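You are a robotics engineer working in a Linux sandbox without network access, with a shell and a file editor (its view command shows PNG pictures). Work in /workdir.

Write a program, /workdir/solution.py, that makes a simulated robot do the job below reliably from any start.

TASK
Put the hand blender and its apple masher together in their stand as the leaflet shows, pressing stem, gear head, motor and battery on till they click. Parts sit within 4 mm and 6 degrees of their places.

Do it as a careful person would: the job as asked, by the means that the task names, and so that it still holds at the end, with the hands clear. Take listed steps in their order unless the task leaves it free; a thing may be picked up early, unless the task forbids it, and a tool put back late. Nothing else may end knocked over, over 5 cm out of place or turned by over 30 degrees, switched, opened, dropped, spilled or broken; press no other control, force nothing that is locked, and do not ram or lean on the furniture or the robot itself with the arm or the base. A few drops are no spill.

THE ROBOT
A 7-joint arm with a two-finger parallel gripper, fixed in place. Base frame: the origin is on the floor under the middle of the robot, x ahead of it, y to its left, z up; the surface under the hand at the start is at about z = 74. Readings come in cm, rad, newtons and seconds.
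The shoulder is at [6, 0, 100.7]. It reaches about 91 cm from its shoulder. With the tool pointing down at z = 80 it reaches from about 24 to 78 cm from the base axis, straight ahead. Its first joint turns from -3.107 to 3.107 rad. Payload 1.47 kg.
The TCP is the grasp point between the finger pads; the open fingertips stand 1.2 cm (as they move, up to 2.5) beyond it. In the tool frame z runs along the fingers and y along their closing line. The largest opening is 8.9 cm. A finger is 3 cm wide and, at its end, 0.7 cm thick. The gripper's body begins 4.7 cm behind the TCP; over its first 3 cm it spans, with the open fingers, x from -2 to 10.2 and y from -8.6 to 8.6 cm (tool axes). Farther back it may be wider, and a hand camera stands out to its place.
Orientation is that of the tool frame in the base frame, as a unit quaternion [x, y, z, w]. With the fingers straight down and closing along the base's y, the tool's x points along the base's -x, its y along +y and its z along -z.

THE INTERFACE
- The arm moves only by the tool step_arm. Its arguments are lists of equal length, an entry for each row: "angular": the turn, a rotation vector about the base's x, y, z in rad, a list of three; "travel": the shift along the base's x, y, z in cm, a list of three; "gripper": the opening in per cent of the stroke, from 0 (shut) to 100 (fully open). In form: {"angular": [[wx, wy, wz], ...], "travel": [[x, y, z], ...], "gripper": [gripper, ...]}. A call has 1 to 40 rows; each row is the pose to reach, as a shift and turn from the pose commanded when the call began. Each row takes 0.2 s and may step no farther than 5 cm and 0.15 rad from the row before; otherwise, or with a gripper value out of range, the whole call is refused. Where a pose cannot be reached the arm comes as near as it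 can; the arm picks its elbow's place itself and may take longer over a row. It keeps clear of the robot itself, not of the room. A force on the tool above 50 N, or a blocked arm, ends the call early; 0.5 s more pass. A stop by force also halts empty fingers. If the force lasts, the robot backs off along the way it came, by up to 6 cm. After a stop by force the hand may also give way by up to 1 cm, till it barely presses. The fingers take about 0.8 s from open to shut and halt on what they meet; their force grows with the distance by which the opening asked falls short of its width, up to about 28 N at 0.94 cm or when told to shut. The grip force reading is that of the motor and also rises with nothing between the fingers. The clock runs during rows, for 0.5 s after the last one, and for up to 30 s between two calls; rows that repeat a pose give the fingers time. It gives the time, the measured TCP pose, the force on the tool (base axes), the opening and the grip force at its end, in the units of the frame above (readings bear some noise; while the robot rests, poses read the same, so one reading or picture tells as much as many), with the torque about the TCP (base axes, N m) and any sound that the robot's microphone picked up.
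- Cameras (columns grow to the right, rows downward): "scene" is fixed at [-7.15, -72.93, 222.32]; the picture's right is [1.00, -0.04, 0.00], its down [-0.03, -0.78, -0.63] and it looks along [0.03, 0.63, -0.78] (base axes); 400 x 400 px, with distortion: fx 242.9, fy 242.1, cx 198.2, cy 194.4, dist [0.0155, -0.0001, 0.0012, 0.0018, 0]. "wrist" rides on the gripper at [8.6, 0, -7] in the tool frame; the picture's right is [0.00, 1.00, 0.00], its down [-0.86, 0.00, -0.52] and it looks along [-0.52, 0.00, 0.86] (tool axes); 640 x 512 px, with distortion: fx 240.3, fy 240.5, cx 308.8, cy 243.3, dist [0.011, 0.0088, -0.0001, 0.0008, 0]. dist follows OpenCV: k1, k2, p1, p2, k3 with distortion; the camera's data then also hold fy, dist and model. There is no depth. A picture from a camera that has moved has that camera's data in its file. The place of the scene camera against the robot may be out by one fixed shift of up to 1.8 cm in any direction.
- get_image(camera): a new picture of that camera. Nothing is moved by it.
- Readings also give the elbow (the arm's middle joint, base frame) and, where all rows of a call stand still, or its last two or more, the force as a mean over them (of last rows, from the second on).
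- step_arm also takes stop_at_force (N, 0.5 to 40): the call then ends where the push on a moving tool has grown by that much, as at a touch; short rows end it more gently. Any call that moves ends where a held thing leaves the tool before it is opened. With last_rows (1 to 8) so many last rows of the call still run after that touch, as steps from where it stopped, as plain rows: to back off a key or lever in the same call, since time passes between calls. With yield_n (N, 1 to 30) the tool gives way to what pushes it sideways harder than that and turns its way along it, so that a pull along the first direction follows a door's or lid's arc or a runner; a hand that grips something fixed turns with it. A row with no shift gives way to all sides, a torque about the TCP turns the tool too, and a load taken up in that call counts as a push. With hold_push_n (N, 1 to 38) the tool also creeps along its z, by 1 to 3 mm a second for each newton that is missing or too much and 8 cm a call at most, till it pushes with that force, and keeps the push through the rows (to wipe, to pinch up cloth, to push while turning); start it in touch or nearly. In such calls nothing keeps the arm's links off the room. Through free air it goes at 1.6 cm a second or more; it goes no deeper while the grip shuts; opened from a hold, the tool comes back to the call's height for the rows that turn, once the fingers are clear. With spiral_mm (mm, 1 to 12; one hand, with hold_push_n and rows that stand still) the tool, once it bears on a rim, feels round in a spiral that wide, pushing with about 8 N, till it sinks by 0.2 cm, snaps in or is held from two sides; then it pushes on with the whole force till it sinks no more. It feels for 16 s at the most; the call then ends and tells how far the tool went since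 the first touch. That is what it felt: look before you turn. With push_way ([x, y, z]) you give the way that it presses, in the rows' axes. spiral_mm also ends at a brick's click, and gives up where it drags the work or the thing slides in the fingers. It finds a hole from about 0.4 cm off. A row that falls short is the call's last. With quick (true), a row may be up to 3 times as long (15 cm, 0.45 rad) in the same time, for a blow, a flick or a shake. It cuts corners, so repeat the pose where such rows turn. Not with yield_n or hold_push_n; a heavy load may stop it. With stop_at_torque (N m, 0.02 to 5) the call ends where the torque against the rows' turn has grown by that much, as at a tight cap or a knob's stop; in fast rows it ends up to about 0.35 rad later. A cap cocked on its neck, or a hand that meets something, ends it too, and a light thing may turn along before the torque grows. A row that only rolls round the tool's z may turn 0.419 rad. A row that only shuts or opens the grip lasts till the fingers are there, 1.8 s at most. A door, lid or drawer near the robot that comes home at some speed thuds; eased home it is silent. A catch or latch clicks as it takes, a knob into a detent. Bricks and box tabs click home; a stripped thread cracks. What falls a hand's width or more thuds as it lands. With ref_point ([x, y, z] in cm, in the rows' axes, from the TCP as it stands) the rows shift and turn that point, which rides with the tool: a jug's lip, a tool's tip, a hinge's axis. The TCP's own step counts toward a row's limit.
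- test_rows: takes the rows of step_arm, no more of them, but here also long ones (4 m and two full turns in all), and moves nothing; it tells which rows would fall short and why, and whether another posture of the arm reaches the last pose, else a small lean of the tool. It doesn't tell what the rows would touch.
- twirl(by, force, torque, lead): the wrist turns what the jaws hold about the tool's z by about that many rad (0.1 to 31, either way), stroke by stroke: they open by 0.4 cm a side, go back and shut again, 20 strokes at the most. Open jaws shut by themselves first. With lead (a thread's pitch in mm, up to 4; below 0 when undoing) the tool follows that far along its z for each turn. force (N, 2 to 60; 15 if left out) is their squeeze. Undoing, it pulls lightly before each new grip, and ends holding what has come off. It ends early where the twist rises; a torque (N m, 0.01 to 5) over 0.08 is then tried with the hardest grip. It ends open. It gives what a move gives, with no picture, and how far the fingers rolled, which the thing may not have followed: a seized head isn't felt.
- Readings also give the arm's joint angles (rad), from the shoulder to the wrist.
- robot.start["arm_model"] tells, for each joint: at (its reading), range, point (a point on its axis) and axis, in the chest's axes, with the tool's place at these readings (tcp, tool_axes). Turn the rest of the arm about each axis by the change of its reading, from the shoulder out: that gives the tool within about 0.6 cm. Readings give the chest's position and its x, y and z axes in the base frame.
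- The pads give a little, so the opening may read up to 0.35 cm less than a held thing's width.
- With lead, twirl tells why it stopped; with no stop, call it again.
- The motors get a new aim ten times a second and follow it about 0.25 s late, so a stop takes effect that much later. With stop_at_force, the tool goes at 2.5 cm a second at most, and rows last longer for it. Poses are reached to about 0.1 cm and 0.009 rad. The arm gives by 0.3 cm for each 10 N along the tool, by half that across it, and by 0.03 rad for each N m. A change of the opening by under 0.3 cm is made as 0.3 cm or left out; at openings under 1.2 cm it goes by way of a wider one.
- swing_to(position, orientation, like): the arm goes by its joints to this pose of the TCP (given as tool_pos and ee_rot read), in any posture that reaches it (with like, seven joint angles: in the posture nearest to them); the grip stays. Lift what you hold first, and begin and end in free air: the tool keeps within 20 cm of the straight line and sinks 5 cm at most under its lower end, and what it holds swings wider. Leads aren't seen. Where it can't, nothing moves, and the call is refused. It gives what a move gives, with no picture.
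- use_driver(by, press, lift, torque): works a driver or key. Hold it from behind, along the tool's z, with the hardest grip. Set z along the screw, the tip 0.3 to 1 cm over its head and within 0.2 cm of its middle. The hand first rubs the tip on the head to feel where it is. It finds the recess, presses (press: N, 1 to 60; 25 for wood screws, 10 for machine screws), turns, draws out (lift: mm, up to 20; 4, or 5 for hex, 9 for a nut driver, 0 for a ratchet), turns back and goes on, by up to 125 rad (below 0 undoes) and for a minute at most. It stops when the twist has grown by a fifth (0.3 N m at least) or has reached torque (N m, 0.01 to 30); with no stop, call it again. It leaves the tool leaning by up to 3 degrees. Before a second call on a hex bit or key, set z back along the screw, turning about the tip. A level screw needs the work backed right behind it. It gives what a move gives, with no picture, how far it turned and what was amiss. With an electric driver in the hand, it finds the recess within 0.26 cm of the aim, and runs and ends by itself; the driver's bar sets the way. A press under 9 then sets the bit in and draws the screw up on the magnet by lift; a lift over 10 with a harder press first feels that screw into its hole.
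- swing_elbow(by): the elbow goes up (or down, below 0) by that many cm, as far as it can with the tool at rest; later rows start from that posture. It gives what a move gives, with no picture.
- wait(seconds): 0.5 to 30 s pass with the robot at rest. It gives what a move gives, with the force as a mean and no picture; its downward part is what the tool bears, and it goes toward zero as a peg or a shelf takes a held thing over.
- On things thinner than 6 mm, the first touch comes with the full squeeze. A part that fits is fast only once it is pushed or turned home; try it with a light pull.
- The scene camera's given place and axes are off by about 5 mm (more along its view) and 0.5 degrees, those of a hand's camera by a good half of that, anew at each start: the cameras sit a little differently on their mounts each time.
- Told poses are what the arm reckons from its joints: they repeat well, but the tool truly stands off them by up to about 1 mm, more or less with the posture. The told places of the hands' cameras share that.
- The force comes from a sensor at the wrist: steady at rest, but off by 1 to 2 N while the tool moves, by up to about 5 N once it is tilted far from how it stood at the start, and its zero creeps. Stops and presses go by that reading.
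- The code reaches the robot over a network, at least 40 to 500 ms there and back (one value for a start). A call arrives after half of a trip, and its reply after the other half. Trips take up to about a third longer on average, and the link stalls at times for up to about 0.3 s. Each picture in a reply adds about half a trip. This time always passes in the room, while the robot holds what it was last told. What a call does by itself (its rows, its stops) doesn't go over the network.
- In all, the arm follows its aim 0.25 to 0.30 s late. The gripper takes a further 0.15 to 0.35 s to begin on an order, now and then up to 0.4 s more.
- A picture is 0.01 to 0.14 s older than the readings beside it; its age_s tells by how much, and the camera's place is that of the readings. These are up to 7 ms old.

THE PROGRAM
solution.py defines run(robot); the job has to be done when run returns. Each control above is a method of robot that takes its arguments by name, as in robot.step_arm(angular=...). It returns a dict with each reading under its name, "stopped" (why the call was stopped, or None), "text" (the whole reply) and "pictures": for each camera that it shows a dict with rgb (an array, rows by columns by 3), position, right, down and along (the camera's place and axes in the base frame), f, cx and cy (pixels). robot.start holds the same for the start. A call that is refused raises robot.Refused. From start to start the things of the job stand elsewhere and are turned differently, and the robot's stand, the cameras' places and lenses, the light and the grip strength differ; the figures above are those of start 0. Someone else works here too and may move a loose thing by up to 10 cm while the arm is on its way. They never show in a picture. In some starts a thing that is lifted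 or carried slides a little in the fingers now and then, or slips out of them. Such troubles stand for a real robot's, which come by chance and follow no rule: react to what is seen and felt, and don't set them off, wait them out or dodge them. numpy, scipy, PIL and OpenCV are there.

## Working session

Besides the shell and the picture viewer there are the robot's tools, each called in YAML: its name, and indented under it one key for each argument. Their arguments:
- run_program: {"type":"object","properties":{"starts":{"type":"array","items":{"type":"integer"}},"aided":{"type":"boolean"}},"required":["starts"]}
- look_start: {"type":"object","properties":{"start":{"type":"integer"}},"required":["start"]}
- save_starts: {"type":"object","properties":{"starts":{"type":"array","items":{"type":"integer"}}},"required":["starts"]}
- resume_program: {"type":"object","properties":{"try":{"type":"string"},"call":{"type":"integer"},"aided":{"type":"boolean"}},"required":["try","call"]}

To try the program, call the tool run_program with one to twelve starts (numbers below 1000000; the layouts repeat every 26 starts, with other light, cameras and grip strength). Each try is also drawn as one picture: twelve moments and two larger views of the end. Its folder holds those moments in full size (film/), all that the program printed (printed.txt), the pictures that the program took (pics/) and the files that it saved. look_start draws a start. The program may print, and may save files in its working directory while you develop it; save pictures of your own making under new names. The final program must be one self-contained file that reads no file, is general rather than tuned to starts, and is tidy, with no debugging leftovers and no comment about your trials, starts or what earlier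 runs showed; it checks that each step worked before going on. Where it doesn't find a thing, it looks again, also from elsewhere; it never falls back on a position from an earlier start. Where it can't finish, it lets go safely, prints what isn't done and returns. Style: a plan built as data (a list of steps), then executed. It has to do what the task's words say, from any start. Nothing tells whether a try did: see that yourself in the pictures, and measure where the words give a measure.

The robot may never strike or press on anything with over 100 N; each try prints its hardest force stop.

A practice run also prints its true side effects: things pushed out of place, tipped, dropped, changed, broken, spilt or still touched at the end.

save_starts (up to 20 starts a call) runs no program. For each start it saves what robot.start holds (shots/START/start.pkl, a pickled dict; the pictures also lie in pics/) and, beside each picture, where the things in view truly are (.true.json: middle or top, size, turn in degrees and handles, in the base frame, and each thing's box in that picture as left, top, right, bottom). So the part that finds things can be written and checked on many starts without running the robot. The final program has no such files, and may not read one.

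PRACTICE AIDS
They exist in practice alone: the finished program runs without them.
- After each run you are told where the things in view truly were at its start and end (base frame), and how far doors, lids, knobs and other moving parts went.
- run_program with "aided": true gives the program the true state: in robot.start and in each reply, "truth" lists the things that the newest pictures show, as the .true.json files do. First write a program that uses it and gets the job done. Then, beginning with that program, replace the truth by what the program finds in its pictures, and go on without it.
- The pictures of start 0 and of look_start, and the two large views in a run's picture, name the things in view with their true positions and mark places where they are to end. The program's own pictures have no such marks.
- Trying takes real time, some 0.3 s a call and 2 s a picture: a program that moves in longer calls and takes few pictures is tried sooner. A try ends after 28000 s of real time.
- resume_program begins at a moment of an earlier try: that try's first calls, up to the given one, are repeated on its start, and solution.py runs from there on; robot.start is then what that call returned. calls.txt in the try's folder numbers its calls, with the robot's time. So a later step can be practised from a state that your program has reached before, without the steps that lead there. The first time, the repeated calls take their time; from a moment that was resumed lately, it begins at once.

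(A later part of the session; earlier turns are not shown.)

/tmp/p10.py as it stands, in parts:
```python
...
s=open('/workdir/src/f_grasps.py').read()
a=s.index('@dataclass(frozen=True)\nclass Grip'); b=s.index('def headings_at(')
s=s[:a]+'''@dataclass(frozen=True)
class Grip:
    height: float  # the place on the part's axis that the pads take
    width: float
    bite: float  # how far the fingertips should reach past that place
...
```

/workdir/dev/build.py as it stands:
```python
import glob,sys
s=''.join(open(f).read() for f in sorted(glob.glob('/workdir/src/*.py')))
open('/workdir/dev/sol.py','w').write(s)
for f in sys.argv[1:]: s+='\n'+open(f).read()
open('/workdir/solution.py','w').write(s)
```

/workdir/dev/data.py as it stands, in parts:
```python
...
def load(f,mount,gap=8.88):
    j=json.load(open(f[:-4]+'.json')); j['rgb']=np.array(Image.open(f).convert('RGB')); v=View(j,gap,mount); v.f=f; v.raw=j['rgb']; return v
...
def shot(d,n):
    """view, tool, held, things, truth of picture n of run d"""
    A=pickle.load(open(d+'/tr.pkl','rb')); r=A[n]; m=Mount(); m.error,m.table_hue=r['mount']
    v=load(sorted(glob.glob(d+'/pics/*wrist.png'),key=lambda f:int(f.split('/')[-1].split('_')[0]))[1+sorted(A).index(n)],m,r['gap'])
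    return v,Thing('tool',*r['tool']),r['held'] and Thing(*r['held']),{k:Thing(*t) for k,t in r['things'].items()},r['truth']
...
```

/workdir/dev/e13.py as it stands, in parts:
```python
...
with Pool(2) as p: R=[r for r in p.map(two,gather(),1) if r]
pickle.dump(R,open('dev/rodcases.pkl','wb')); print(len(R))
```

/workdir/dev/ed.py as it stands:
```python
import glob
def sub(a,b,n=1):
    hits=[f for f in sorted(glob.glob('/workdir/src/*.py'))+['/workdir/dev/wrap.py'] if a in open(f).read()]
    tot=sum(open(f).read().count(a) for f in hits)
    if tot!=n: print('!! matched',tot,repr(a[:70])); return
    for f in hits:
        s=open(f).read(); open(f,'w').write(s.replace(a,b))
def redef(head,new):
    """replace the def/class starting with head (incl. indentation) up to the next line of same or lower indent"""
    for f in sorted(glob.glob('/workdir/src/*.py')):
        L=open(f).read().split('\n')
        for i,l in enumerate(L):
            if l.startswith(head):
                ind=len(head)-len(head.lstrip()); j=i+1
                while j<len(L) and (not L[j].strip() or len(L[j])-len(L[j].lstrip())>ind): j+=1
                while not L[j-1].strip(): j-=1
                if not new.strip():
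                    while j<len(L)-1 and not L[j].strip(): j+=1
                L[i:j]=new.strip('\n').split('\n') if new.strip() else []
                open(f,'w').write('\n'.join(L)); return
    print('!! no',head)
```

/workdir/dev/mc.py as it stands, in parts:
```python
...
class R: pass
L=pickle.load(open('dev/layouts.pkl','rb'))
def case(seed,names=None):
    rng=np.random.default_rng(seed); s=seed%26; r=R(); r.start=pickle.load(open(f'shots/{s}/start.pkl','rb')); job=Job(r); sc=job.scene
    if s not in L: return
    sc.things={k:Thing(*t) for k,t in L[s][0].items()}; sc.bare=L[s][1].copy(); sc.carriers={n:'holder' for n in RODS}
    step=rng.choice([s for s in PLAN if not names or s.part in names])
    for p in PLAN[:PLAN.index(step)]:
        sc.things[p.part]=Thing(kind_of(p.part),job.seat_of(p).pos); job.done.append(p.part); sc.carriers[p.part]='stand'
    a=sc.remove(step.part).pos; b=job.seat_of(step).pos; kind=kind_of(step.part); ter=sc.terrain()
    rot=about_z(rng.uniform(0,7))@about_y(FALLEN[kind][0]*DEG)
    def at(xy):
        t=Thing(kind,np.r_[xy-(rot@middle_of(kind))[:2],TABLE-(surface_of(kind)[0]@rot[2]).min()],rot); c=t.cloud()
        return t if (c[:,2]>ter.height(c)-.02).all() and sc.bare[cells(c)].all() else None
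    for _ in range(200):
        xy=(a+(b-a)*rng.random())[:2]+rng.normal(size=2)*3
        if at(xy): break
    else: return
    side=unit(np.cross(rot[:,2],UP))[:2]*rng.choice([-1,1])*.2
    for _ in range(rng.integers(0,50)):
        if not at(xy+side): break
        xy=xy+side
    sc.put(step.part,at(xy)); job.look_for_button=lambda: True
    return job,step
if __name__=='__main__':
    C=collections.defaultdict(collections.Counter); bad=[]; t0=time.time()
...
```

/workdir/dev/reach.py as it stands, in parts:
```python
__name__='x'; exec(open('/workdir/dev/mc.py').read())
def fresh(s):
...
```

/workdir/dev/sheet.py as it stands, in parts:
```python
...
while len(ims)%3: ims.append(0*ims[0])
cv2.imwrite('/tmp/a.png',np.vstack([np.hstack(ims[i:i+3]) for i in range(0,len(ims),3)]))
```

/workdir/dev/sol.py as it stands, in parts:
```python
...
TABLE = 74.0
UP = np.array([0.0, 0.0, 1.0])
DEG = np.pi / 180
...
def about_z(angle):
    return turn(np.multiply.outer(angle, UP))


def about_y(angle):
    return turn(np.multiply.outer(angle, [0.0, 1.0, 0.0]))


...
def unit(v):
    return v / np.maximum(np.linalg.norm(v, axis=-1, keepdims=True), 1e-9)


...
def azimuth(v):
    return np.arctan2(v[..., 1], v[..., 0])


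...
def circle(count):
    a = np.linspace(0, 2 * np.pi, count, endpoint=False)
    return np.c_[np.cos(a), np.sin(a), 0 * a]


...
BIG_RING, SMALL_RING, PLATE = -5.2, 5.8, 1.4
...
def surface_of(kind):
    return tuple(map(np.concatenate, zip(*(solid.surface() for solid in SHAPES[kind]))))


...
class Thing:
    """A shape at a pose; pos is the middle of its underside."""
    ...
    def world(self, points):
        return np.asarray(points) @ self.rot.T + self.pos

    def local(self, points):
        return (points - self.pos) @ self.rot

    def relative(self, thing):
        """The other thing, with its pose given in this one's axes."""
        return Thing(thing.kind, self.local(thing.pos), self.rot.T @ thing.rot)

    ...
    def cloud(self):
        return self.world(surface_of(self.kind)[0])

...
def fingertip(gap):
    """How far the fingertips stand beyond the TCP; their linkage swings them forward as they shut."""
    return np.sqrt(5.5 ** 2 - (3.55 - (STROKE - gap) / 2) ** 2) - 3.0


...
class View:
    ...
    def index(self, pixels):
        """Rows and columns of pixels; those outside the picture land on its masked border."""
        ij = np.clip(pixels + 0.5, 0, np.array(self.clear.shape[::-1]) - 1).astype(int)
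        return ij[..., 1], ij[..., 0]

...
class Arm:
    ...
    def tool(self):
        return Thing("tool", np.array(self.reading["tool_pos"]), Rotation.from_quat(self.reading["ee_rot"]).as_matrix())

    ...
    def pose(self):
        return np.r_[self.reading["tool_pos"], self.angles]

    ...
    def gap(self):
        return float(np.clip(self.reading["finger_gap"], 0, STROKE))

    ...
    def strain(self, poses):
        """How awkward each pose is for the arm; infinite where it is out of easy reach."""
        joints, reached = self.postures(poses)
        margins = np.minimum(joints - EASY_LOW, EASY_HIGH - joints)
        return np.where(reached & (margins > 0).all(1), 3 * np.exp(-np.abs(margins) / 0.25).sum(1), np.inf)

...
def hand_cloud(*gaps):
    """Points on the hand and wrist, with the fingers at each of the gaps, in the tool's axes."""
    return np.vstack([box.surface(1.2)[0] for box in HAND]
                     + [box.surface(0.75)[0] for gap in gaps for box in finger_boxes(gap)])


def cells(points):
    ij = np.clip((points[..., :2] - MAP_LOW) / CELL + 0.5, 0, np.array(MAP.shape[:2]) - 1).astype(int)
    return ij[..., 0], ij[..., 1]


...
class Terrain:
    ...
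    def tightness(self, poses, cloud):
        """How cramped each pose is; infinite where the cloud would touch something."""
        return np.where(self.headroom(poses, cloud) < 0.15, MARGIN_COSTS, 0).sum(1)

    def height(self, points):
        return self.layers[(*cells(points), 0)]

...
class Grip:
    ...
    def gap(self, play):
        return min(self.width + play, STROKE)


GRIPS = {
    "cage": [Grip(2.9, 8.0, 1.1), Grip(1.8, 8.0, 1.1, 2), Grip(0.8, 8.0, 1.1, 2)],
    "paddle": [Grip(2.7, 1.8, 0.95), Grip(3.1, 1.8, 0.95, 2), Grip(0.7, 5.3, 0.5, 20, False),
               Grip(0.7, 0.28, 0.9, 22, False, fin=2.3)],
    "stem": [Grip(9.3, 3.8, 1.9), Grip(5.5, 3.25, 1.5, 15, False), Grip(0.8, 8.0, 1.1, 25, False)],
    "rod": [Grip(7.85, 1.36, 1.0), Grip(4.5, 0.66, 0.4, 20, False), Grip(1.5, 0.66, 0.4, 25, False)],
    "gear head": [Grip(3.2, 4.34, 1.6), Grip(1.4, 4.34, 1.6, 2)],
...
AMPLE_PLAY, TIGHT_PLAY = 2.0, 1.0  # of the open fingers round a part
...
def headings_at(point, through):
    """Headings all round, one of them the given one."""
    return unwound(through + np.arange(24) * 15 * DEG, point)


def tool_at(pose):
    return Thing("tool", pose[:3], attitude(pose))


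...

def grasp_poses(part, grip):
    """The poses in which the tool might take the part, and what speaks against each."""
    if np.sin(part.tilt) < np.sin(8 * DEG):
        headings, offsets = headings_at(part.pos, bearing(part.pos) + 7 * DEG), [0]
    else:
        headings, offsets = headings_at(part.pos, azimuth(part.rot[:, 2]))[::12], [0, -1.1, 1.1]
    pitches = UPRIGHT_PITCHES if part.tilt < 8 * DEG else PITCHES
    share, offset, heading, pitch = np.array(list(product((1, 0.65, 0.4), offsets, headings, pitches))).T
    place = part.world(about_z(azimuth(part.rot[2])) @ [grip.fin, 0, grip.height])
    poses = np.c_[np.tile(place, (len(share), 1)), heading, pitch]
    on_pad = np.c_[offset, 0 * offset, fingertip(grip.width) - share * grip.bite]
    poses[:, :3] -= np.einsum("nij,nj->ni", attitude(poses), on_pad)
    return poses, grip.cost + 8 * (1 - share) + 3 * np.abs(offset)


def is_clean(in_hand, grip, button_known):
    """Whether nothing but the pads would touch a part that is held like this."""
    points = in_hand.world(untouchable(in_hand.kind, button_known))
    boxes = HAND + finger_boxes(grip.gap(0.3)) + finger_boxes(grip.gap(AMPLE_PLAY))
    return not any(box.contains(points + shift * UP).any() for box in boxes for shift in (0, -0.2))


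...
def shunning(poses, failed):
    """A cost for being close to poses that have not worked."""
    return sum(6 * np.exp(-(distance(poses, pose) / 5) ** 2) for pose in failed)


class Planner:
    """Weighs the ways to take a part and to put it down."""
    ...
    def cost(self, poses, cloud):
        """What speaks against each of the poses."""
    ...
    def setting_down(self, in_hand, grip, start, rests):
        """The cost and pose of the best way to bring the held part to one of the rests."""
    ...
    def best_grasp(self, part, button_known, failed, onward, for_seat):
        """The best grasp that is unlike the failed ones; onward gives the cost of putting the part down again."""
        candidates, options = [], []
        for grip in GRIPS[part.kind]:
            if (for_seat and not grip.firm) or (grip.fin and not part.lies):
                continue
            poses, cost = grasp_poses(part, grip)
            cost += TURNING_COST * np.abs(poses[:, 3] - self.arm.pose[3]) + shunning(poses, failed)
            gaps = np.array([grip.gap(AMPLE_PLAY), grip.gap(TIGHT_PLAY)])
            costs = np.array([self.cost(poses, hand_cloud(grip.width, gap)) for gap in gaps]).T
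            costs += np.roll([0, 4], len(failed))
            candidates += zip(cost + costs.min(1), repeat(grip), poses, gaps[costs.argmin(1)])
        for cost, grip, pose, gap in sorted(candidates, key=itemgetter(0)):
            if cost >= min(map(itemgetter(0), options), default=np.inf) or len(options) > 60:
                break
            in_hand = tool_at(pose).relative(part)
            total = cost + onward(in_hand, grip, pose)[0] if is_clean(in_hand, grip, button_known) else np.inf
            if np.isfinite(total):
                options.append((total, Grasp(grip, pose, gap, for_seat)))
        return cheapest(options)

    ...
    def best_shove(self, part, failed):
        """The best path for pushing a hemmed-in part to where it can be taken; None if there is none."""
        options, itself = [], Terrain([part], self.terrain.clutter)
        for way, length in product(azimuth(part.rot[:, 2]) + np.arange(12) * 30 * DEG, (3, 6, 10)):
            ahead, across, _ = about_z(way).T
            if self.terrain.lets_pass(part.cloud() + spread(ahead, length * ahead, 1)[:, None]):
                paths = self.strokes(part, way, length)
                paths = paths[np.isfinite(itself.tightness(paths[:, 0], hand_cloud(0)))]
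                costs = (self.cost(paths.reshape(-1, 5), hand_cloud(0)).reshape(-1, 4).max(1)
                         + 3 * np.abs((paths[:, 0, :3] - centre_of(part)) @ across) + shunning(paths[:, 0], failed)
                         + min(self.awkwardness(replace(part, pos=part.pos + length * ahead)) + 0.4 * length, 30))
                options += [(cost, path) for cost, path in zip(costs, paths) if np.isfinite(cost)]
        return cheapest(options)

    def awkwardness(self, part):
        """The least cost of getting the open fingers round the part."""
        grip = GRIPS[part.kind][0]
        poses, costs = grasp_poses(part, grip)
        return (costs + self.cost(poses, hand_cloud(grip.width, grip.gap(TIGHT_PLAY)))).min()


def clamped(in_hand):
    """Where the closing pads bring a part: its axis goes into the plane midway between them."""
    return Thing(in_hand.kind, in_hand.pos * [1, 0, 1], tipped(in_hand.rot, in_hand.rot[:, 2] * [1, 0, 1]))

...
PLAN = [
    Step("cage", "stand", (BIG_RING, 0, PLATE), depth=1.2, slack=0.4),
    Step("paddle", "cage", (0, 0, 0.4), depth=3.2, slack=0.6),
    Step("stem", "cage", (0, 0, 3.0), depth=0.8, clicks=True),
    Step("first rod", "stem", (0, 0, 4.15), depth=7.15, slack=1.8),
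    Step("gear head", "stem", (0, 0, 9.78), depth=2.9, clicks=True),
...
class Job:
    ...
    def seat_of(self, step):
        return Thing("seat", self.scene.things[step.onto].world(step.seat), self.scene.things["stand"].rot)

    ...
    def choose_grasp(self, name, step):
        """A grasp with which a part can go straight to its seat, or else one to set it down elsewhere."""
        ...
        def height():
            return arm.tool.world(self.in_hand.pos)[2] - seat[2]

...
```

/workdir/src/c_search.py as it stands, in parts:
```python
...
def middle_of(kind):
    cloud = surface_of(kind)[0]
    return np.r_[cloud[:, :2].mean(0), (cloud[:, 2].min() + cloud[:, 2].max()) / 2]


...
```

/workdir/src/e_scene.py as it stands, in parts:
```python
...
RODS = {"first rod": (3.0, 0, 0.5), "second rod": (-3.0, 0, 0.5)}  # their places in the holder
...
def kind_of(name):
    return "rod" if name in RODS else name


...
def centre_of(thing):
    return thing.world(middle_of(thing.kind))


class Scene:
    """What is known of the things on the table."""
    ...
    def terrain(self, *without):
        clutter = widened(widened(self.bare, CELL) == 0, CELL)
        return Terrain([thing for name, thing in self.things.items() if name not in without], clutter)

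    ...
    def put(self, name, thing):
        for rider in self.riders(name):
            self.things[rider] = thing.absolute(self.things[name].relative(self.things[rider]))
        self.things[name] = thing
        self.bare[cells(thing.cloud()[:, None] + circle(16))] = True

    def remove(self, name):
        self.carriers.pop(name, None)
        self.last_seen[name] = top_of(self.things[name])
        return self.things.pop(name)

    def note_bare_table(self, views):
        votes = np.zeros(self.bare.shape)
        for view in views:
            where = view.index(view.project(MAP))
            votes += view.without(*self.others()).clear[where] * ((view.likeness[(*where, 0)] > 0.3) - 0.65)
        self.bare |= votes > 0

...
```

```bash
cd /workdir && cat > dev/mc3.py <<'E'
__name__='x'; exec(open('/workdir/dev/mc.py').read())
from multiprocessing import Pool
def mk(s,name,th=None):
    r=R(); r.start=pickle.load(open(f'shots/{s}/start.pkl','rb')); job=Job(r); sc=job.scene; step=[p for p in PLAN if p.part==name][0]
    sc.things={k:Thing(*t) for k,t in (th or L[s][0]).items()}; sc.bare=L[s][1].copy()
    for p in PLAN[:PLAN.index(step)]:
        if not th: sc.things[p.part]=Thing(kind_of(p.part),job.seat_of(p).pos)
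        job.done.append(p.part)
    sc.carriers={**{n:'holder' for n in RODS if n!=name},**{n:'stand' for n in job.done}}
    return job,step
def real(i):
    d,n,name,th=pickle.load(open('dev/rodcases.pkl','rb'))[i]
    return f'{d}:{n}',*mk(int(d.split('start')[1])%26,name,th)
def plate(seed):
    rng=np.random.default_rng(seed); name=rng.choice(list(RODS)); job,step=mk(seed%26,name); sc=job.scene; st=sc.things['stand']; sc.remove(name); ter=sc.terrain()
    while True:
        rot=about_z(rng.uniform(0,7))@about_y(87*DEG); c=st.world([rng.uniform(-4,5),rng.uniform(-4.5,4.5),0])
        t=Thing('rod',np.r_[(c-rot@middle_of('rod'))[:2],TABLE+PLATE-(surface_of('rod')[0]@rot[2]).min()],rot); l=st.local(t.cloud())
        if (np.hypot(l[:,0]-BIG_RING,l[:,1])>4.65).all() and (np.hypot(l[:,0]-SMALL_RING,l[:,1])>3.65).all(): break
    sc.put(name,t); return f'plate{seed} {name[0]} c {st.local(c)[:2].round(1)} head {st.local(t.world(8*UP))[:2].round(1)}',job,step
def table(seed):
    job,step=case(seed,list(RODS)); return f'table{seed}',job,step
def go(a):
    tag,job,step=globals()[a[0]](a[1]); sc=job.scene; out=tag+f' z {centre_of(sc.things[step.part])[2]:.1f} '
    for k in range(3):
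        g=job.choose_grasp(step.part,step)
        if g: return out+f'grasp h {g.grip.height} pitch {g.pose[4]/DEG:.0f} o {g.opening:.1f} seat {g.for_seat}',('direct','shoved')[k>0]+('' if g.for_seat else '+down')
        p=Planner(job.arm,sc.terrain(step.part)).best_shove(sc.things[step.part],[])
        if p is None: return out+'NO SHOVE','FAIL'
        d=(p[-1]-p[0])[:3]; d-=unit(d)*.8; out+=f'shove {d[:2].round(1)} '; t=sc.things[step.part]; t.pos=t.pos+d
        if sc.terrain(step.part).height(centre_of(t))<75 and t.pos[2]>75: return out+'falls','fell'
    return out+'STUCK','FAIL'
if sys.argv[1:]:
    go.__module__='__main__'; J=[(sys.argv[1],i) for i in range(int(sys.argv[2]))]
    with Pool(2) as p: Rs=p.map(go,J,1)
    print('\n'.join(r for r,k in Rs if k=='FAIL' or sys.argv[3:] and k!='direct')); print(collections.Counter(k for _,k in Rs))
E
time python3 dev/mc3.py real 47 v; time python3 dev/mc3.py plate 40
```

```text
017_start21:154 z 74.5 shove [1.5 2.8] NO SHOVE
017_start23:188 z 75.3 grasp h 7.85 pitch -10 o 3.4 seat False
017_start23:213 z 74.5 grasp h 7.85 pitch -20 o 3.4 seat False
020_start16:300 z 75.6 shove [ 3.2 -0.1] falls
020_start17:275 z 74.5 shove [-0.3 -3.2] NO SHOVE
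020_start22:142 z 75.2 shove [-3.2 -0.1] NO SHOVE
020_start23:164 z 74.5 NO SHOVE
021_start16:79 z 74.5 grasp h 7.85 pitch 0 o 3.4 seat False
021_start20:79 z 74.5 grasp h 4.5 pitch 0 o 1.7 seat False
021_start20:96 z 74.5 NO SHOVE
021_start21:77 z 75.8 shove [ -0.6 -10.2] falls
021_start21:135 z 75.8 shove [-1.  -6.1] falls
021_start21:207 z 75.8 shove [-0.9 -6.1] falls
021_start21:224 z 74.5 shove [-0.8 -6.1] grasp h 7.85 pitch 0 o 3.4 seat True
021_start22:79 z 74.5 NO SHOVE
021_start23:79 z 74.5 shove [-2.9  1.4] NO SHOVE
021_start23:120 z 74.5 grasp h 4.5 pitch -10 o 2.7 seat False
029_start119:79 z 76.0 shove [ 2.1 -2.4] shove [-5.8  2.1] grasp h 7.85 pitch -10 o 3.4 seat True
029_start119:123 z 76.0 shove [-2.1  2.4] shove [-2.1  2.4] grasp h 7.85 pitch 0 o 3.4 seat True
029_start119:141 z 75.9 shove [-2.2  2.3] shove [ 0.7 -3.1] shove [-0.7  3.1] STUCK
029_start119:158 z 75.9 shove [-2.1  2.4] grasp h 7.85 pitch 0 o 3.4 seat True
029_start120:217 z 76.0 shove [3.1 0.8] shove [-3.1 -0.8] shove [3.1 0.8] STUCK
029_start121:143 z 74.5 grasp h 1.5 pitch 0 o 2.7 seat False
029_start123:138 z 76.1 shove [-3.2 -0.2] shove [ 2.9 -1.4] shove [3.2 0.2] STUCK
029_start123:155 z 76.0 shove [2.7 1.8] shove [-3.2 -0.2] shove [ 2.9 -1.4] STUCK
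029_start123:189 z 76.0 shove [3.2 0.3] shove [-3.2 -0.3] shove [3.2 0.3] STUCK
029_start123:225 z 75.9 shove [2.4 2.2] shove [-2.4 -2.2] shove [2.4 2.2] STUCK
029_start125:79 z 75.8 shove [-3.1 -0.7] shove [-2.4 -2.1] shove [2.4 2.1] STUCK
029_start125:110 z 76.1 shove [2.1 2.4] grasp h 7.85 pitch -20 o 3.4 seat True
029_start125:189 z 76.0 shove [-3.2 -0. ] shove [2.7 1.6] shove [-2.7 -1.6] STUCK
029_start125:220 z 76.1 shove [2.8 1.6] shove [-3.2 -0. ] shove [ 2.8 -1.6] STUCK
029_start126:171 z 74.5 shove [-2.6  1.9] NO SHOVE
029_start126:224 z 74.5 shove [-3.2  0.4] NO SHOVE
029_start127:245 z 75.2 shove [-2.4 -9.9] grasp h 7.85 pitch -10 o 3.4 seat False
029_start127:262 z 75.5 grasp h 1.5 pitch -10 o 2.7 seat False
029_start127:302 z 75.4 grasp h 1.5 pitch -10 o 2.7 seat False
029_start127:329 z 74.5 grasp h 7.85 pitch 0 o 3.4 seat False
029_start128:94 z 74.5 NO SHOVE
029_start128:291 z 75.5 shove [-4.9  8.9] grasp h 7.85 pitch -10 o 3.4 seat False
029_start128:310 z 75.5 grasp h 4.5 pitch -30 o 2.7 seat False
Counter({'FAIL': 19, 'direct+down': 10, 'direct': 7, 'shoved': 5, 'fell': 4, 'shoved+down': 2})
plate0 s c [ 0.5 -0.7] head [-0.4  2.9] z 75.9 shove [-1.9 -2.6] shove [2.9 1.2] NO SHOVE
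plate3 s c [ 0.7 -0.6] head [0.1 3. ] z 75.9 NO SHOVE
plate4 s c [ 0.3 -0.6] head [0.2 3.1] z 75.9 NO SHOVE
plate8 s c [-1.4 -4.3] head [-3.7 -7.2] z 75.9 shove [ 3.2 -0.1] NO SHOVE
plate9 f c [-0.3  1.4] head [-0.7  5.1] z 75.9 shove [0.1 3.2] shove [-0.1 -3.2] shove [0.1 3.2] STUCK
plate12 s c [ 0.9 -3.5] head [0.3 0.1] z 75.9 shove [ 2.8 -1.5] NO SHOVE
plate13 s c [4.2 4.4] head [0.5 4. ] z 75.9 shove [3.2 0.1] NO SHOVE
plate16 s c [-0.5 -3.9] head [ 0.7 -0.4] z 75.9 shove [3.  1.1] NO SHOVE
plate17 s c [ 2.6 -4.4] head [ 6.2 -5.3] z 75.9 shove [-0.3  3.2] shove [ 0.3 -3.2] shove [-0.3  3.2] STUCK
plate18 s c [1.1 1.3] head [ 1.5 -2.4] z 75.9 shove [ 3.2 -0.1] NO SHOVE
plate19 s c [-1.2  3.7] head [0.5 0.5] z 75.9 shove [-2.6 -1.9] shove [-2.6 -1.9] NO SHOVE
plate20 s c [1.1 1.2] head [0.4 4.8] z 75.9 NO SHOVE
plate21 f c [2.  4.4] head [-1.6  4.7] z 75.9 shove [-2.1 -2.4] NO SHOVE
plate23 f c [-0.  -2.3] head [1.5 1.1] z 75.9 shove [ 1.7 -2.7] NO SHOVE
plate25 s c [1.  0.1] head [ 0.8 -3.6] z 75.9 NO SHOVE
plate30 f c [ 0.3 -1.8] head [-1.2 -5.2] z 75.9 shove [ 2.9 -1.3] NO SHOVE
plate31 s c [-1.3 -4.3] head [ 2.1 -2.9] z 75.9 NO SHOVE
plate39 s c [-0.3  2.5] head [ 0.8 -1. ] z 75.9 shove [-0.7  3.1] NO SHOVE
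Counter({'FAIL': 18, 'direct': 7, 'shoved': 6, 'fell': 6, 'direct+down': 3})
real	3m18.378s
user	5m48.391s
sys	0m39.194s

real	2m30.704s
user	4m26.866s
sys	0m27.715s
```

```bash
cd /workdir && python3 - <<'E'
exec(open('/workdir/dev/ed.py').read())
sub("""        headings, offsets = headings_at(part.pos, azimuth(part.rot[:, 2]))[::12], [0, -1.1, 1.1]
""","""        corner = 1.5 - min(grip.width / 10, 0.4)
        headings, offsets = headings_at(part.pos, azimuth(part.rot[:, 2]))[::12], [0, -corner, corner]
""")
E
time python3 dev/mc3.py real 47 v; time python3 dev/mc3.py plate 40
```

```text
017_start21:154 z 74.5 shove [1.5 2.8] NO SHOVE
017_start23:188 z 75.3 grasp h 7.85 pitch -10 o 3.4 seat False
017_start23:213 z 74.5 grasp h 7.85 pitch 0 o 3.4 seat False
020_start16:300 z 75.6 shove [ 3.2 -0.1] falls
020_start17:275 z 74.5 shove [-0.3 -3.2] NO SHOVE
020_start22:142 z 75.2 shove [-3.2 -0.1] NO SHOVE
020_start23:164 z 74.5 NO SHOVE
021_start16:79 z 74.5 grasp h 7.85 pitch 0 o 3.4 seat False
021_start20:79 z 74.5 grasp h 7.85 pitch 0 o 3.4 seat False
021_start20:96 z 74.5 NO SHOVE
021_start21:77 z 75.8 shove [ -0.6 -10.2] falls
021_start21:135 z 75.8 shove [-1.  -6.1] falls
021_start21:207 z 75.8 shove [-0.9 -6.1] falls
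021_start21:224 z 74.5 shove [-0.8 -6.1] grasp h 7.85 pitch 0 o 3.4 seat True
021_start22:79 z 74.5 NO SHOVE
021_start23:79 z 74.5 shove [-2.9  1.4] NO SHOVE
021_start23:120 z 74.5 shove [-6.1  8.2] grasp h 7.85 pitch 0 o 3.4 seat True
029_start119:123 z 76.0 shove [-5.9  2. ] grasp h 7.85 pitch 0 o 3.4 seat True
029_start119:141 z 75.9 shove [-2.2  2.3] shove [ 0.7 -3.1] grasp h 1.5 pitch -30 o 1.7 seat False
029_start119:158 z 75.9 shove [-2.1  2.4] grasp h 7.85 pitch 0 o 3.4 seat True
029_start120:217 z 76.0 shove [3.1 0.8] shove [-3.1 -0.8] shove [3.1 0.8] STUCK
029_start121:143 z 74.5 grasp h 1.5 pitch 0 o 2.7 seat False
029_start123:138 z 76.1 shove [-3.2 -0.2] shove [ 2.9 -1.4] shove [3.2 0.2] STUCK
029_start123:155 z 76.0 shove [2.7 1.8] shove [-3.2 -0.2] shove [ 2.9 -1.4] STUCK
029_start123:189 z 76.0 shove [3.2 0.3] shove [-3.2 -0.3] shove [3.2 0.3] STUCK
029_start123:225 z 75.9 shove [2.4 2.2] shove [-2.4 -2.2] shove [2.4 2.2] STUCK
029_start125:79 z 75.8 shove [-3.1 -0.7] shove [-2.4 -2.1] shove [-3.2 -9.7] falls
029_start125:110 z 76.1 shove [2.1 2.4] grasp h 7.85 pitch -10 o 3.4 seat True
029_start125:189 z 76.0 shove [-3.2 -0. ] shove [2.7 1.6] shove [-2.7 -1.6] STUCK
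029_start125:220 z 76.1 shove [2.8 1.6] shove [-3.2 -0. ] shove [ 2.8 -1.6] STUCK
029_start126:171 z 74.5 shove [-2.6  1.9] NO SHOVE
029_start126:224 z 74.5 shove [-3.2  0.4] NO SHOVE
029_start127:245 z 75.2 shove [-2.4 -9.9] grasp h 7.85 pitch -10 o 3.4 seat False
029_start127:262 z 75.5 grasp h 1.5 pitch -10 o 2.7 seat False
029_start127:302 z 75.4 grasp h 1.5 pitch -10 o 2.7 seat False
029_start127:329 z 74.5 grasp h 7.85 pitch 0 o 3.4 seat False
029_start128:94 z 74.5 NO SHOVE
029_start128:291 z 75.5 shove [-4.9  8.9] grasp h 7.85 pitch -10 o 3.4 seat False
029_start128:310 z 75.5 grasp h 4.5 pitch -30 o 2.7 seat False
Counter({'FAIL': 17, 'direct+down': 9, 'direct': 8, 'fell': 5, 'shoved': 5, 'shoved+down': 3})
plate0 s c [ 0.5 -0.7] head [-0.4  2.9] z 75.9 shove [-1.9 -2.6] shove [2.9 1.2] NO SHOVE
plate3 s c [ 0.7 -0.6] head [0.1 3. ] z 75.9 NO SHOVE
plate4 s c [ 0.3 -0.6] head [0.2 3.1] z 75.9 NO SHOVE
plate8 s c [-1.4 -4.3] head [-3.7 -7.2] z 75.9 shove [ 3.2 -0.1] NO SHOVE
plate9 f c [-0.3  1.4] head [-0.7  5.1] z 75.9 shove [0.1 3.2] shove [-0.1 -3.2] shove [0.1 3.2] STUCK
plate12 s c [ 0.9 -3.5] head [0.3 0.1] z 75.9 shove [ 2.8 -1.5] NO SHOVE
plate13 s c [4.2 4.4] head [0.5 4. ] z 75.9 shove [3.2 0.1] NO SHOVE
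plate16 s c [-0.5 -3.9] head [ 0.7 -0.4] z 75.9 shove [3.  1.1] NO SHOVE
plate17 s c [ 2.6 -4.4] head [ 6.2 -5.3] z 75.9 shove [-0.3  3.2] shove [ 0.3 -3.2] shove [-0.3  3.2] STUCK
plate18 s c [1.1 1.3] head [ 1.5 -2.4] z 75.9 shove [ 3.2 -0.1] NO SHOVE
plate19 s c [-1.2  3.7] head [0.5 0.5] z 75.9 shove [-2.6 -1.9] shove [-2.6 -1.9] NO SHOVE
plate20 s c [1.1 1.2] head [0.4 4.8] z 75.9 NO SHOVE
plate21 f c [2.  4.4] head [-1.6  4.7] z 75.9 shove [-2.1 -2.4] NO SHOVE
plate23 f c [-0.  -2.3] head [1.5 1.1] z 75.9 shove [ 1.7 -2.7] NO SHOVE
plate25 s c [1.  0.1] head [ 0.8 -3.6] z 75.9 NO SHOVE
plate31 s c [-1.3 -4.3] head [ 2.1 -2.9] z 75.9 NO SHOVE
plate39 s c [-0.3  2.5] head [ 0.8 -1. ] z 75.9 shove [-0.7  3.1] NO SHOVE
Counter({'FAIL': 17, 'direct': 8, 'direct+down': 5, 'shoved': 5, 'fell': 5})
real	3m4.009s
user	5m26.277s
sys	0m34.417s

real	2m9.055s
user	3m48.793s
sys	0m24.022s
```

```bash
cd /workdir && cat > dev/mc4.py <<'E'
import sys; A=sys.argv[1:]; sys.argv=sys.argv[:1]; exec(open('/workdir/dev/mc3.py').read())
names=[f'{d}:{n}' for d,n,_,_ in pickle.load(open('dev/rodcases.pkl','rb'))]; ims=[]
for a in A:
    tag,job,step=real([i for i,n in enumerate(names) if n.endswith(a)][0]) if ':' in a else globals()[a[:5]](int(a[5:]))
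    sc=job.scene; part=sc.things[step.part]; T=sc.terrain(step.part); P=Planner(job.arm,T); out=a
    rests=P.rests('rod',centre_of(part),[])
    for grip in GRIPS['rod']:
        poses,c=grasp_poses(part,grip); cl=hand_cloud(grip.width,grip.gap(TIGHT_PLAY))
        tips=np.isfinite(T.tightness(poses,cl[cl[:,2]>fingertip(grip.width)-1.6])); fing=np.isfinite(T.tightness(poses,cl[cl[:,2]>-4.6]))
        t=np.isfinite(T.tightness(poses,cl)); s=t&np.isfinite(job.arm.strain(poses))
        k=[i for i in np.flatnonzero(s) if is_clean(tool_at(poses[i]).relative(part),grip,False)]
        o=[i for i in k[:8] if np.isfinite(P.setting_down(tool_at(poses[i]).relative(part),grip,poses[i],rests)[0])]
        out+=f' | {grip.height}: tips {tips.sum()} fing {fing.sum()} hand {t.sum()} arm {s.sum()} clean {len(k)} on {len(o)}'
    print(out)
    h=np.clip((T.layers[...,0]-TABLE)*12+60*(T.layers[...,0]>TABLE),0,255).astype('uint8'); im=np.dstack([h,h,np.maximum(h,90*T.clutter).astype('uint8')]); im[cells(part.cloud())]=(255,0,0); im[cells(part.world(7.85*UP)+.3*circle(8))]=(255,255,0)
    i,j=cells(centre_of(part)); im=np.pad(im,((70,70),(70,70),(0,0)))[i:i+140,j:j+140][::-1,::-1].copy(); im=cv2.resize(im,(220,220)); cv2.putText(im,f'{a} {part.pos[:2].round()}',(2,12),0,.45,(0,255,0)); im[-1]=im[:,-1]=(0,90,0); ims.append(im)
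while len(ims)%5: ims.append(0*ims[0])
Image.fromarray(np.vstack([np.hstack(ims[i:i+5]) for i in range(0,len(ims),5)])).save('/tmp/a.png')
E
python3 dev/mc4.py 21:154 17:275 22:142 23:164 20:96 22:79 start23:79 120:217 123:138 125:189 126:171 128:94 plate3 plate9 plate21
```

```text
21:154 | 7.85: tips 0 fing 0 hand 0 arm 0 clean 0 on 0 | 4.5: tips 0 fing 0 hand 0 arm 0 clean 0 on 0 | 1.5: tips 0 fing 0 hand 0 arm 0 clean 0 on 0
17:275 | 7.85: tips 0 fing 0 hand 0 arm 0 clean 0 on 0 | 4.5: tips 0 fing 0 hand 0 arm 0 clean 0 on 0 | 1.5: tips 0 fing 0 hand 0 arm 0 clean 0 on 0
22:142 | 7.85: tips 52 fing 0 hand 0 arm 0 clean 0 on 0 | 4.5: tips 100 fing 48 hand 0 arm 0 clean 0 on 0 | 1.5: tips 96 fing 28 hand 0 arm 0 clean 0 on 0
23:164 | 7.85: tips 29 fing 0 hand 0 arm 0 clean 0 on 0 | 4.5: tips 0 fing 0 hand 0 arm 0 clean 0 on 0 | 1.5: tips 0 fing 0 hand 0 arm 0 clean 0 on 0
20:96 | 7.85: tips 0 fing 0 hand 0 arm 0 clean 0 on 0 | 4.5: tips 24 fing 4 hand 0 arm 0 clean 0 on 0 | 1.5: tips 0 fing 0 hand 0 arm 0 clean 0 on 0
22:79 | 7.85: tips 62 fing 0 hand 0 arm 0 clean 0 on 0 | 4.5: tips 0 fing 0 hand 0 arm 0 clean 0 on 0 | 1.5: tips 0 fing 0 hand 0 arm 0 clean 0 on 0
start23:79 | 7.85: tips 62 fing 6 hand 0 arm 0 clean 0 on 0 | 4.5: tips 79 fing 9 hand 0 arm 0 clean 0 on 0 | 1.5: tips 0 fing 0 hand 0 arm 0 clean 0 on 0
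120:217 | 7.85: tips 0 fing 0 hand 0 arm 0 clean 0 on 0 | 4.5: tips 0 fing 0 hand 0 arm 0 clean 0 on 0 | 1.5: tips 0 fing 0 hand 0 arm 0 clean 0 on 0
123:138 | 7.85: tips 0 fing 0 hand 0 arm 0 clean 0 on 0 | 4.5: tips 0 fing 0 hand 0 arm 0 clean 0 on 0 | 1.5: tips 34 fing 8 hand 0 arm 0 clean 0 on 0
125:189 | 7.85: tips 4 fing 0 hand 0 arm 0 clean 0 on 0 | 4.5: tips 0 fing 0 hand 0 arm 0 clean 0 on 0 | 1.5: tips 0 fing 0 hand 0 arm 0 clean 0 on 0
126:171 | 7.85: tips 0 fing 0 hand 0 arm 0 clean 0 on 0 | 4.5: tips 0 fing 0 hand 0 arm 0 clean 0 on 0 | 1.5: tips 26 fing 4 hand 2 arm 0 clean 0 on 0
128:94 | 7.85: tips 2 fing 0 hand 0 arm 0 clean 0 on 0 | 4.5: tips 0 fing 0 hand 0 arm 0 clean 0 on 0 | 1.5: tips 0 fing 0 hand 0 arm 0 clean 0 on 0
plate3 | 7.85: tips 0 fing 0 hand 0 arm 0 clean 0 on 0 | 4.5: tips 0 fing 0 hand 0 arm 0 clean 0 on 0 | 1.5: tips 2 fing 2 hand 0 arm 0 clean 0 on 0
plate9 | 7.85: tips 2 fing 0 hand 0 arm 0 clean 0 on 0 | 4.5: tips 0 fing 0 hand 0 arm 0 clean 0 on 0 | 1.5: tips 0 fing 0 hand 0 arm 0 clean 0 on 0
plate21 | 7.85: tips 0 fing 0 hand 0 arm 0 clean 0 on 0 | 4.5: tips 18 fing 2 hand 1 arm 1 clean 0 on 0 | 1.5: tips 0 fing 0 hand 0 arm 0 clean 0 on 0
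```

View /tmp/a.png

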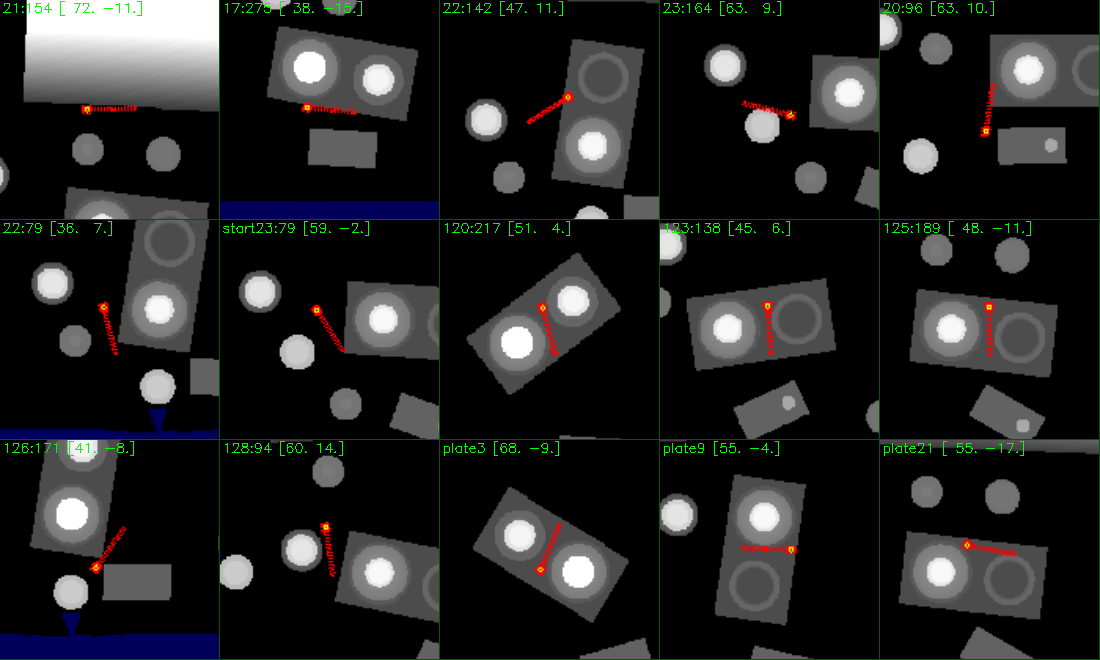

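```bash
cd /workdir && python3 - <<'E'
exec(open('/workdir/dev/ed.py').read())
sub("""Grip(4.5, 0.66, 0.4, 20, False), Grip(1.5, 0.66, 0.4, 25, False)],""","""*(Grip(height, 0.66, 0.4, 26 - height, False) for height in (5, 3, 1.6, 0.7))],""")
redef("    def awkwardness(",'''
    def awkwardness(self, part):
        """The least cost of getting the open fingers round the part."""
        least = np.inf
        for grip in grips_of(part):
            poses, costs = grasp_poses(part, grip)
            if grip.cost < least:
                least = min(least, *costs + self.cost(poses, hand_cloud(grip.width, grip.gap(TIGHT_PLAY))))
        return least
''')
sub("""        for grip in GRIPS[part.kind]:
            if (for_seat and not grip.firm) or (grip.fin and not part.lies):
""","""        for grip in grips_of(part):
            if for_seat and not grip.firm:
""")
sub("""def grasp_poses(part, grip):""","""def grips_of(part):
    return [grip for grip in GRIPS[part.kind] if part.lies or not grip.fin]


def grasp_poses(part, grip):""")
sub("+ 0.4 * length, 30))","+ 0.4 * length, 60))")
sub("(3, 6, 10))","(2, 3, 4.5, 6, 10))")
E
sed -i 's/d-=unit(d)\*.8/d-=unit(d)*.7/' dev/mc3.py; time python3 dev/mc3.py plate 40 v
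```

```text
plate0 s c [ 0.5 -0.7] head [-0.4  2.9] z 75.9 shove [-2.  -2.6] grasp h 0.7 pitch 0 o 2.7 seat False
plate1 f c [ 4.3 -4.1] head [ 7.5 -5.9] z 75.9 grasp h 7.85 pitch -10 o 2.4 seat False
plate3 s c [ 0.7 -0.6] head [0.1 3. ] z 75.9 shove [2.3 0.3] grasp h 0.7 pitch 0 o 2.7 seat False
plate4 s c [ 0.3 -0.6] head [0.2 3.1] z 75.9 shove [2.  1.2] NO SHOVE
plate6 f c [0.9 4.2] head [0.7 0.5] z 75.9 grasp h 0.7 pitch 0 o 2.7 seat False
plate8 s c [-1.4 -4.3] head [-3.7 -7.2] z 75.9 shove [ 3.3 -0.1] NO SHOVE
plate9 f c [-0.3  1.4] head [-0.7  5.1] z 75.9 shove [-1.9  1.2] shove [-1.5  2.9] grasp h 1.6 pitch 0 o 2.7 seat False
plate10 s c [ 0.1 -0.6] head [1. 3.] z 75.9 shove [1.2 2. ] grasp h 7.85 pitch 60 o 3.4 seat True
plate11 f c [ 1.4 -4.2] head [ 0.9 -0.6] z 75.9 grasp h 0.7 pitch 0 o 2.7 seat False
plate12 s c [ 0.9 -3.5] head [0.3 0.1] z 75.9 shove [2.3 0. ] shove [2.  1.2] NO SHOVE
plate13 s c [4.2 4.4] head [0.5 4. ] z 75.9 shove [ 9. -5.] falls
plate15 s c [0.1 4.3] head [1.5 0.8] z 75.9 grasp h 0.7 pitch -30 o 2.7 seat False
plate16 s c [-0.5 -3.9] head [ 0.7 -0.4] z 75.9 grasp h 0.7 pitch 0 o 2.7 seat False
plate17 s c [ 2.6 -4.4] head [ 6.2 -5.3] z 75.9 shove [-0.2  2.3] shove [ 0.2 -2.3] shove [-0.2  2.3] STUCK
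plate18 s c [1.1 1.3] head [ 1.5 -2.4] z 75.9 shove [ 2.3 -0. ] NO SHOVE
plate19 s c [-1.2  3.7] head [0.5 0.5] z 75.9 shove [ 1.4 -1.9] grasp h 3 pitch -30 o 2.7 seat False
plate20 s c [1.1 1.2] head [0.4 4.8] z 75.9 NO SHOVE
plate21 f c [2.  4.4] head [-1.6  4.7] z 75.9 grasp h 5 pitch -30 o 1.7 seat False
plate23 f c [-0.  -2.3] head [1.5 1.1] z 75.9 shove [ 1.8 -2.8] NO SHOVE
plate24 f c [1.2 0.1] head [ 0.8 -3.6] z 75.9 shove [-2.2  0.7] grasp h 7.85 pitch -10 o 3.4 seat True
plate25 s c [1.  0.1] head [ 0.8 -3.6] z 75.9 shove [ 0.  -2.3] grasp h 7.85 pitch -10 o 3.4 seat True
plate26 s c [4.4 4.1] head [8. 5.] z 75.9 shove [-0.9  2.1] NO SHOVE
plate27 f c [ 4.3 -4.3] head [ 7.8 -5.3] z 75.9 shove [ 3.4 -9.7] falls
plate29 s c [1.6 4.3] head [0.8 0.7] z 75.9 grasp h 0.7 pitch 0 o 2.7 seat False
plate30 f c [ 0.3 -1.8] head [-1.2 -5.2] z 75.9 shove [-1.4  1.9] grasp h 7.85 pitch -10 o 3.4 seat True
plate31 s c [-1.3 -4.3] head [ 2.1 -2.9] z 75.9 shove [-0.2 -2.3] shove [-0.9  2.1] NO SHOVE
plate32 s c [4.8 4.2] head [8.4 4.3] z 75.9 shove [3.9 2.8] falls
plate33 s c [ 2.4 -3.7] head [ 1.  -0.3] z 75.9 shove [ 1.1 -2. ] NO SHOVE
plate35 f c [4.4 4. ] head [8.  4.8] z 75.9 shove [-2.1  1. ] grasp h 7.85 pitch -10 o 3.4 seat False
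plate36 f c [0.6 0.3] head [ 1.8 -3.2] z 75.9 shove [-1.  -2.1] grasp h 7.85 pitch 0 o 3.4 seat True
plate37 f c [ 2.4 -2.8] head [ 4.8 -5.6] z 75.9 shove [0.5 3.3] grasp h 7.85 pitch 20 o 3.4 seat True
plate39 s c [-0.3  2.5] head [ 0.8 -1. ] z 75.9 grasp h 0.7 pitch 60 o 1.7 seat False
Counter({'FAIL': 10, 'direct+down': 8, 'direct': 8, 'shoved': 6, 'shoved+down': 5, 'fell': 3})
real	5m59.461s
user	10m26.114s
sys	1m2.454s
```

```bash
cd /workdir && python3 - <<'E'
exec(open('/workdir/dev/ed.py').read())
sub("""                paths = paths[np.isfinite(itself.tightness(paths[:, 0], hand_cloud(0)))]
                costs = (self.cost(paths.reshape(-1, 5), hand_cloud(0)).reshape(-1, 4).max(1)
                         + 3 * np.abs((paths[:, 0, :3] - centre_of(part)) @ across) + shunning(paths[:, 0], failed)
                         + min(self.awkwardness(replace(part, pos=part.pos + length * ahead)) + 0.4 * length, 60))
                options += [(cost, path) for cost, path in zip(costs, paths) if np.isfinite(cost)]
""","""                paths = paths[np.isfinite(itself.tightness(paths[:, 0], hand_cloud(0)))]
                costs = (self.cost(paths.reshape(-1, 5), hand_cloud(0)).reshape(-1, 4).max(1)
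                         + 3 * np.abs((paths[:, 0, :3] - centre_of(part)) @ across) + shunning(paths[:, 0], failed))
                if np.isfinite(costs).any():
                    after = self.awkwardness(replace(part, pos=part.pos + length * ahead))
                    options.append((costs.min() + min(after + 0.4 * length, 70 - length), paths[costs.argmin()]))
""")
E
cat dev/mkres.py; time python3 dev/mc3.py plate 40; time python3 dev/mc3.py real 47
```

```text
# mkres.py RUN CALL : writes dev/res.py, which replaces the survey by the state at picture CALL of that run
exec(open('/workdir/dev/data.py').read())
import base64,zlib
d='runs/'+sys.argv[1]; n=int(sys.argv[2]); A=pickle.load(open(d+'/tr.pkl','rb')); K=sorted(A)
s=int([l for l in open(d+'/log.txt') if ' survey ' in l][0].split()[0]); k0=[k for k in K if k>s][0]
sc=Scene(); V=[shot(d,k)[0] for k in K if k<=s]
for v in V: v.mount.error,v.mount.table_hue=A[k0]['mount']
for name,t in A[k0]['things'].items(): sc.put(name,Thing(*t))
sc.note_bare_table(V)
st=dict(bare=sc.bare,things=A[n]['things'],mount=A[n]['mount'])
open('dev/res.py','w').write(f'''
def _survey(j):
    import base64,zlib
    st=_pk.loads(zlib.decompress(base64.b64decode({base64.b64encode(zlib.compress(pickle.dumps(st)))!r})))
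    j.scene.bare=st['bare']; j.mount.error,j.mount.table_hue=st['mount']
    for name,t in st['things'].items(): j.scene.put(name,Thing(*t))
    for s in PLAN:
        t=j.scene.things.get(s.part)
        if t and s.onto in ('stand',*j.done) and np.linalg.norm(t.pos-j.seat_of(s).pos)<1: j.done.append(s.part); j.scene.carriers[s.part]='stand'
        elif t and s.part in RODS and t.tilt<.1: j.scene.carriers[s.part]='holder'
Job.survey=_survey
''')
print([l for l in open(d+'/calls.txt')][n-2:n+1])
plate4 s c [ 0.3 -0.6] head [0.2 3.1] z 75.9 shove [2.  1.2] NO SHOVE
plate8 s c [-1.4 -4.3] head [-3.7 -7.2] z 75.9 shove [ 3.3 -0.1] NO SHOVE
plate12 s c [ 0.9 -3.5] head [0.3 0.1] z 75.9 shove [2.3 0. ] shove [2.  1.2] NO SHOVE
plate17 s c [ 2.6 -4.4] head [ 6.2 -5.3] z 75.9 shove [-0.2  2.3] shove [ 0.3 -3.3] shove [-0.3  3.3] STUCK
plate18 s c [1.1 1.3] head [ 1.5 -2.4] z 75.9 shove [ 2.3 -0. ] NO SHOVE
plate20 s c [1.1 1.2] head [0.4 4.8] z 75.9 NO SHOVE
plate23 f c [-0.  -2.3] head [1.5 1.1] z 75.9 shove [ 1.8 -2.8] NO SHOVE
plate26 s c [4.4 4.1] head [8. 5.] z 75.9 shove [-0.9  2.1] NO SHOVE
plate31 s c [-1.3 -4.3] head [ 2.1 -2.9] z 75.9 shove [-0.2 -2.3] shove [-0.9  2.1] NO SHOVE
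plate33 s c [ 2.4 -3.7] head [ 1.  -0.3] z 75.9 shove [ 1.1 -2. ] NO SHOVE
Counter({'FAIL': 10, 'direct+down': 8, 'direct': 8, 'shoved': 6, 'shoved+down': 5, 'fell': 3})
017_start21:154 z 74.5 shove [1.1 2. ] shove [ 0.1 -2.3] NO SHOVE
020_start17:275 z 74.5 shove [-0.3 -3.3] NO SHOVE
020_start23:164 z 74.5 NO SHOVE
021_start20:96 z 74.5 NO SHOVE
021_start22:79 z 74.5 shove [2.2 0.6] NO SHOVE
021_start23:79 z 74.5 shove [-4.3  2.2] shove [ 1.8 -2.8] shove [-2.3 -0.1] STUCK
029_start120:217 z 76.0 shove [2.2 0.6] shove [-2.2 -0.6] shove [2.2 0.6] STUCK
029_start125:79 z 75.8 shove [-2.2  0.7] NO SHOVE
029_start128:94 z 74.5 shove [-2.1  0.8] shove [ 2.1 -0.8] shove [-2.1  0.8] STUCK
Counter({'direct+down': 10, 'FAIL': 9, 'direct': 8, 'shoved+down': 8, 'shoved': 7, 'fell': 5})
real	3m36.820s
user	6m13.845s
sys	0m38.430s

real	4m55.650s
user	8m41.232s
sys	0m57.008s
```

```bash
cd /workdir && cat > dev/mkres.py <<'E'
# mkres.py RUN CALL [RUN CALL ...]: writes dev/res.py, which replaces the survey by the state at picture CALL of that run
exec(open('/workdir/dev/data.py').read())
import base64,zlib
S=[]
for run,n in zip(sys.argv[1::2],map(int,sys.argv[2::2])):
    d='runs/'+run; A=pickle.load(open(d+'/tr.pkl','rb')); K=sorted(A)
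    s=int([l for l in open(d+'/log.txt') if ' survey ' in l][0].split()[0]); k0=[k for k in K if k>s][0]
    sc=Scene(); V=[shot(d,k)[0] for k in K if k<=s]
    for v in V: v.mount.error,v.mount.table_hue=A[k0]['mount']
    for name,t in A[k0]['things'].items(): sc.put(name,Thing(*t))
    sc.note_bare_table(V)
    S.append(dict(bare=sc.bare,things=A[n]['things'],mount=A[n]['mount'],at=A[n]['tool'][0]))
    print(run,[l for l in open(d+'/calls.txt')][n-2:n])
open('dev/res.py','w').write(f'''
def _survey(j):
    import base64,zlib
    st=min(_pk.loads(zlib.decompress(base64.b64decode({base64.b64encode(zlib.compress(pickle.dumps(S)))!r}))),key=lambda s:np.linalg.norm(s['at']-j.arm.tool.pos))
    j.scene.bare=st['bare']; j.mount.error,j.mount.table_hue=st['mount']
    for name,t in st['things'].items(): j.scene.put(name,Thing(*t))
    for s in PLAN:
        t=j.scene.things.get(s.part)
        if not t: j.scene.last_seen[s.part]=np.r_[j.arm.tool.pos[:2],TABLE]
        if t and s.onto in ('stand',*j.done) and np.linalg.norm(t.pos-j.seat_of(s).pos)<1: j.done.append(s.part); j.scene.carriers[s.part]='stand'
        elif t and s.part in RODS and t.tilt<.1: j.scene.carriers[s.part]='holder'
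Job.survey=_survey
''')
E
python3 dev/mkres.py 029_start119 79 029_start123 138 029_start125 79 029_start126 171 029_start120 217 && python3 dev/build.py dev/wrap.py dev/res.py
```

```text
029_start119 ['78 190.5 s step_arm\n', '79 190.6 s get_image\n']
029_start123 ['137 339.5 s step_arm\n', '138 339.6 s get_image\n']
029_start125 ['78 181.2 s step_arm\n', '79 181.2 s get_image\n']
029_start126 ['170 426.9 s step_arm\n', '171 427.0 s get_image\n']
029_start120 ['216 529.1 s step_arm\n', '217 529.3 s get_image\n']
```

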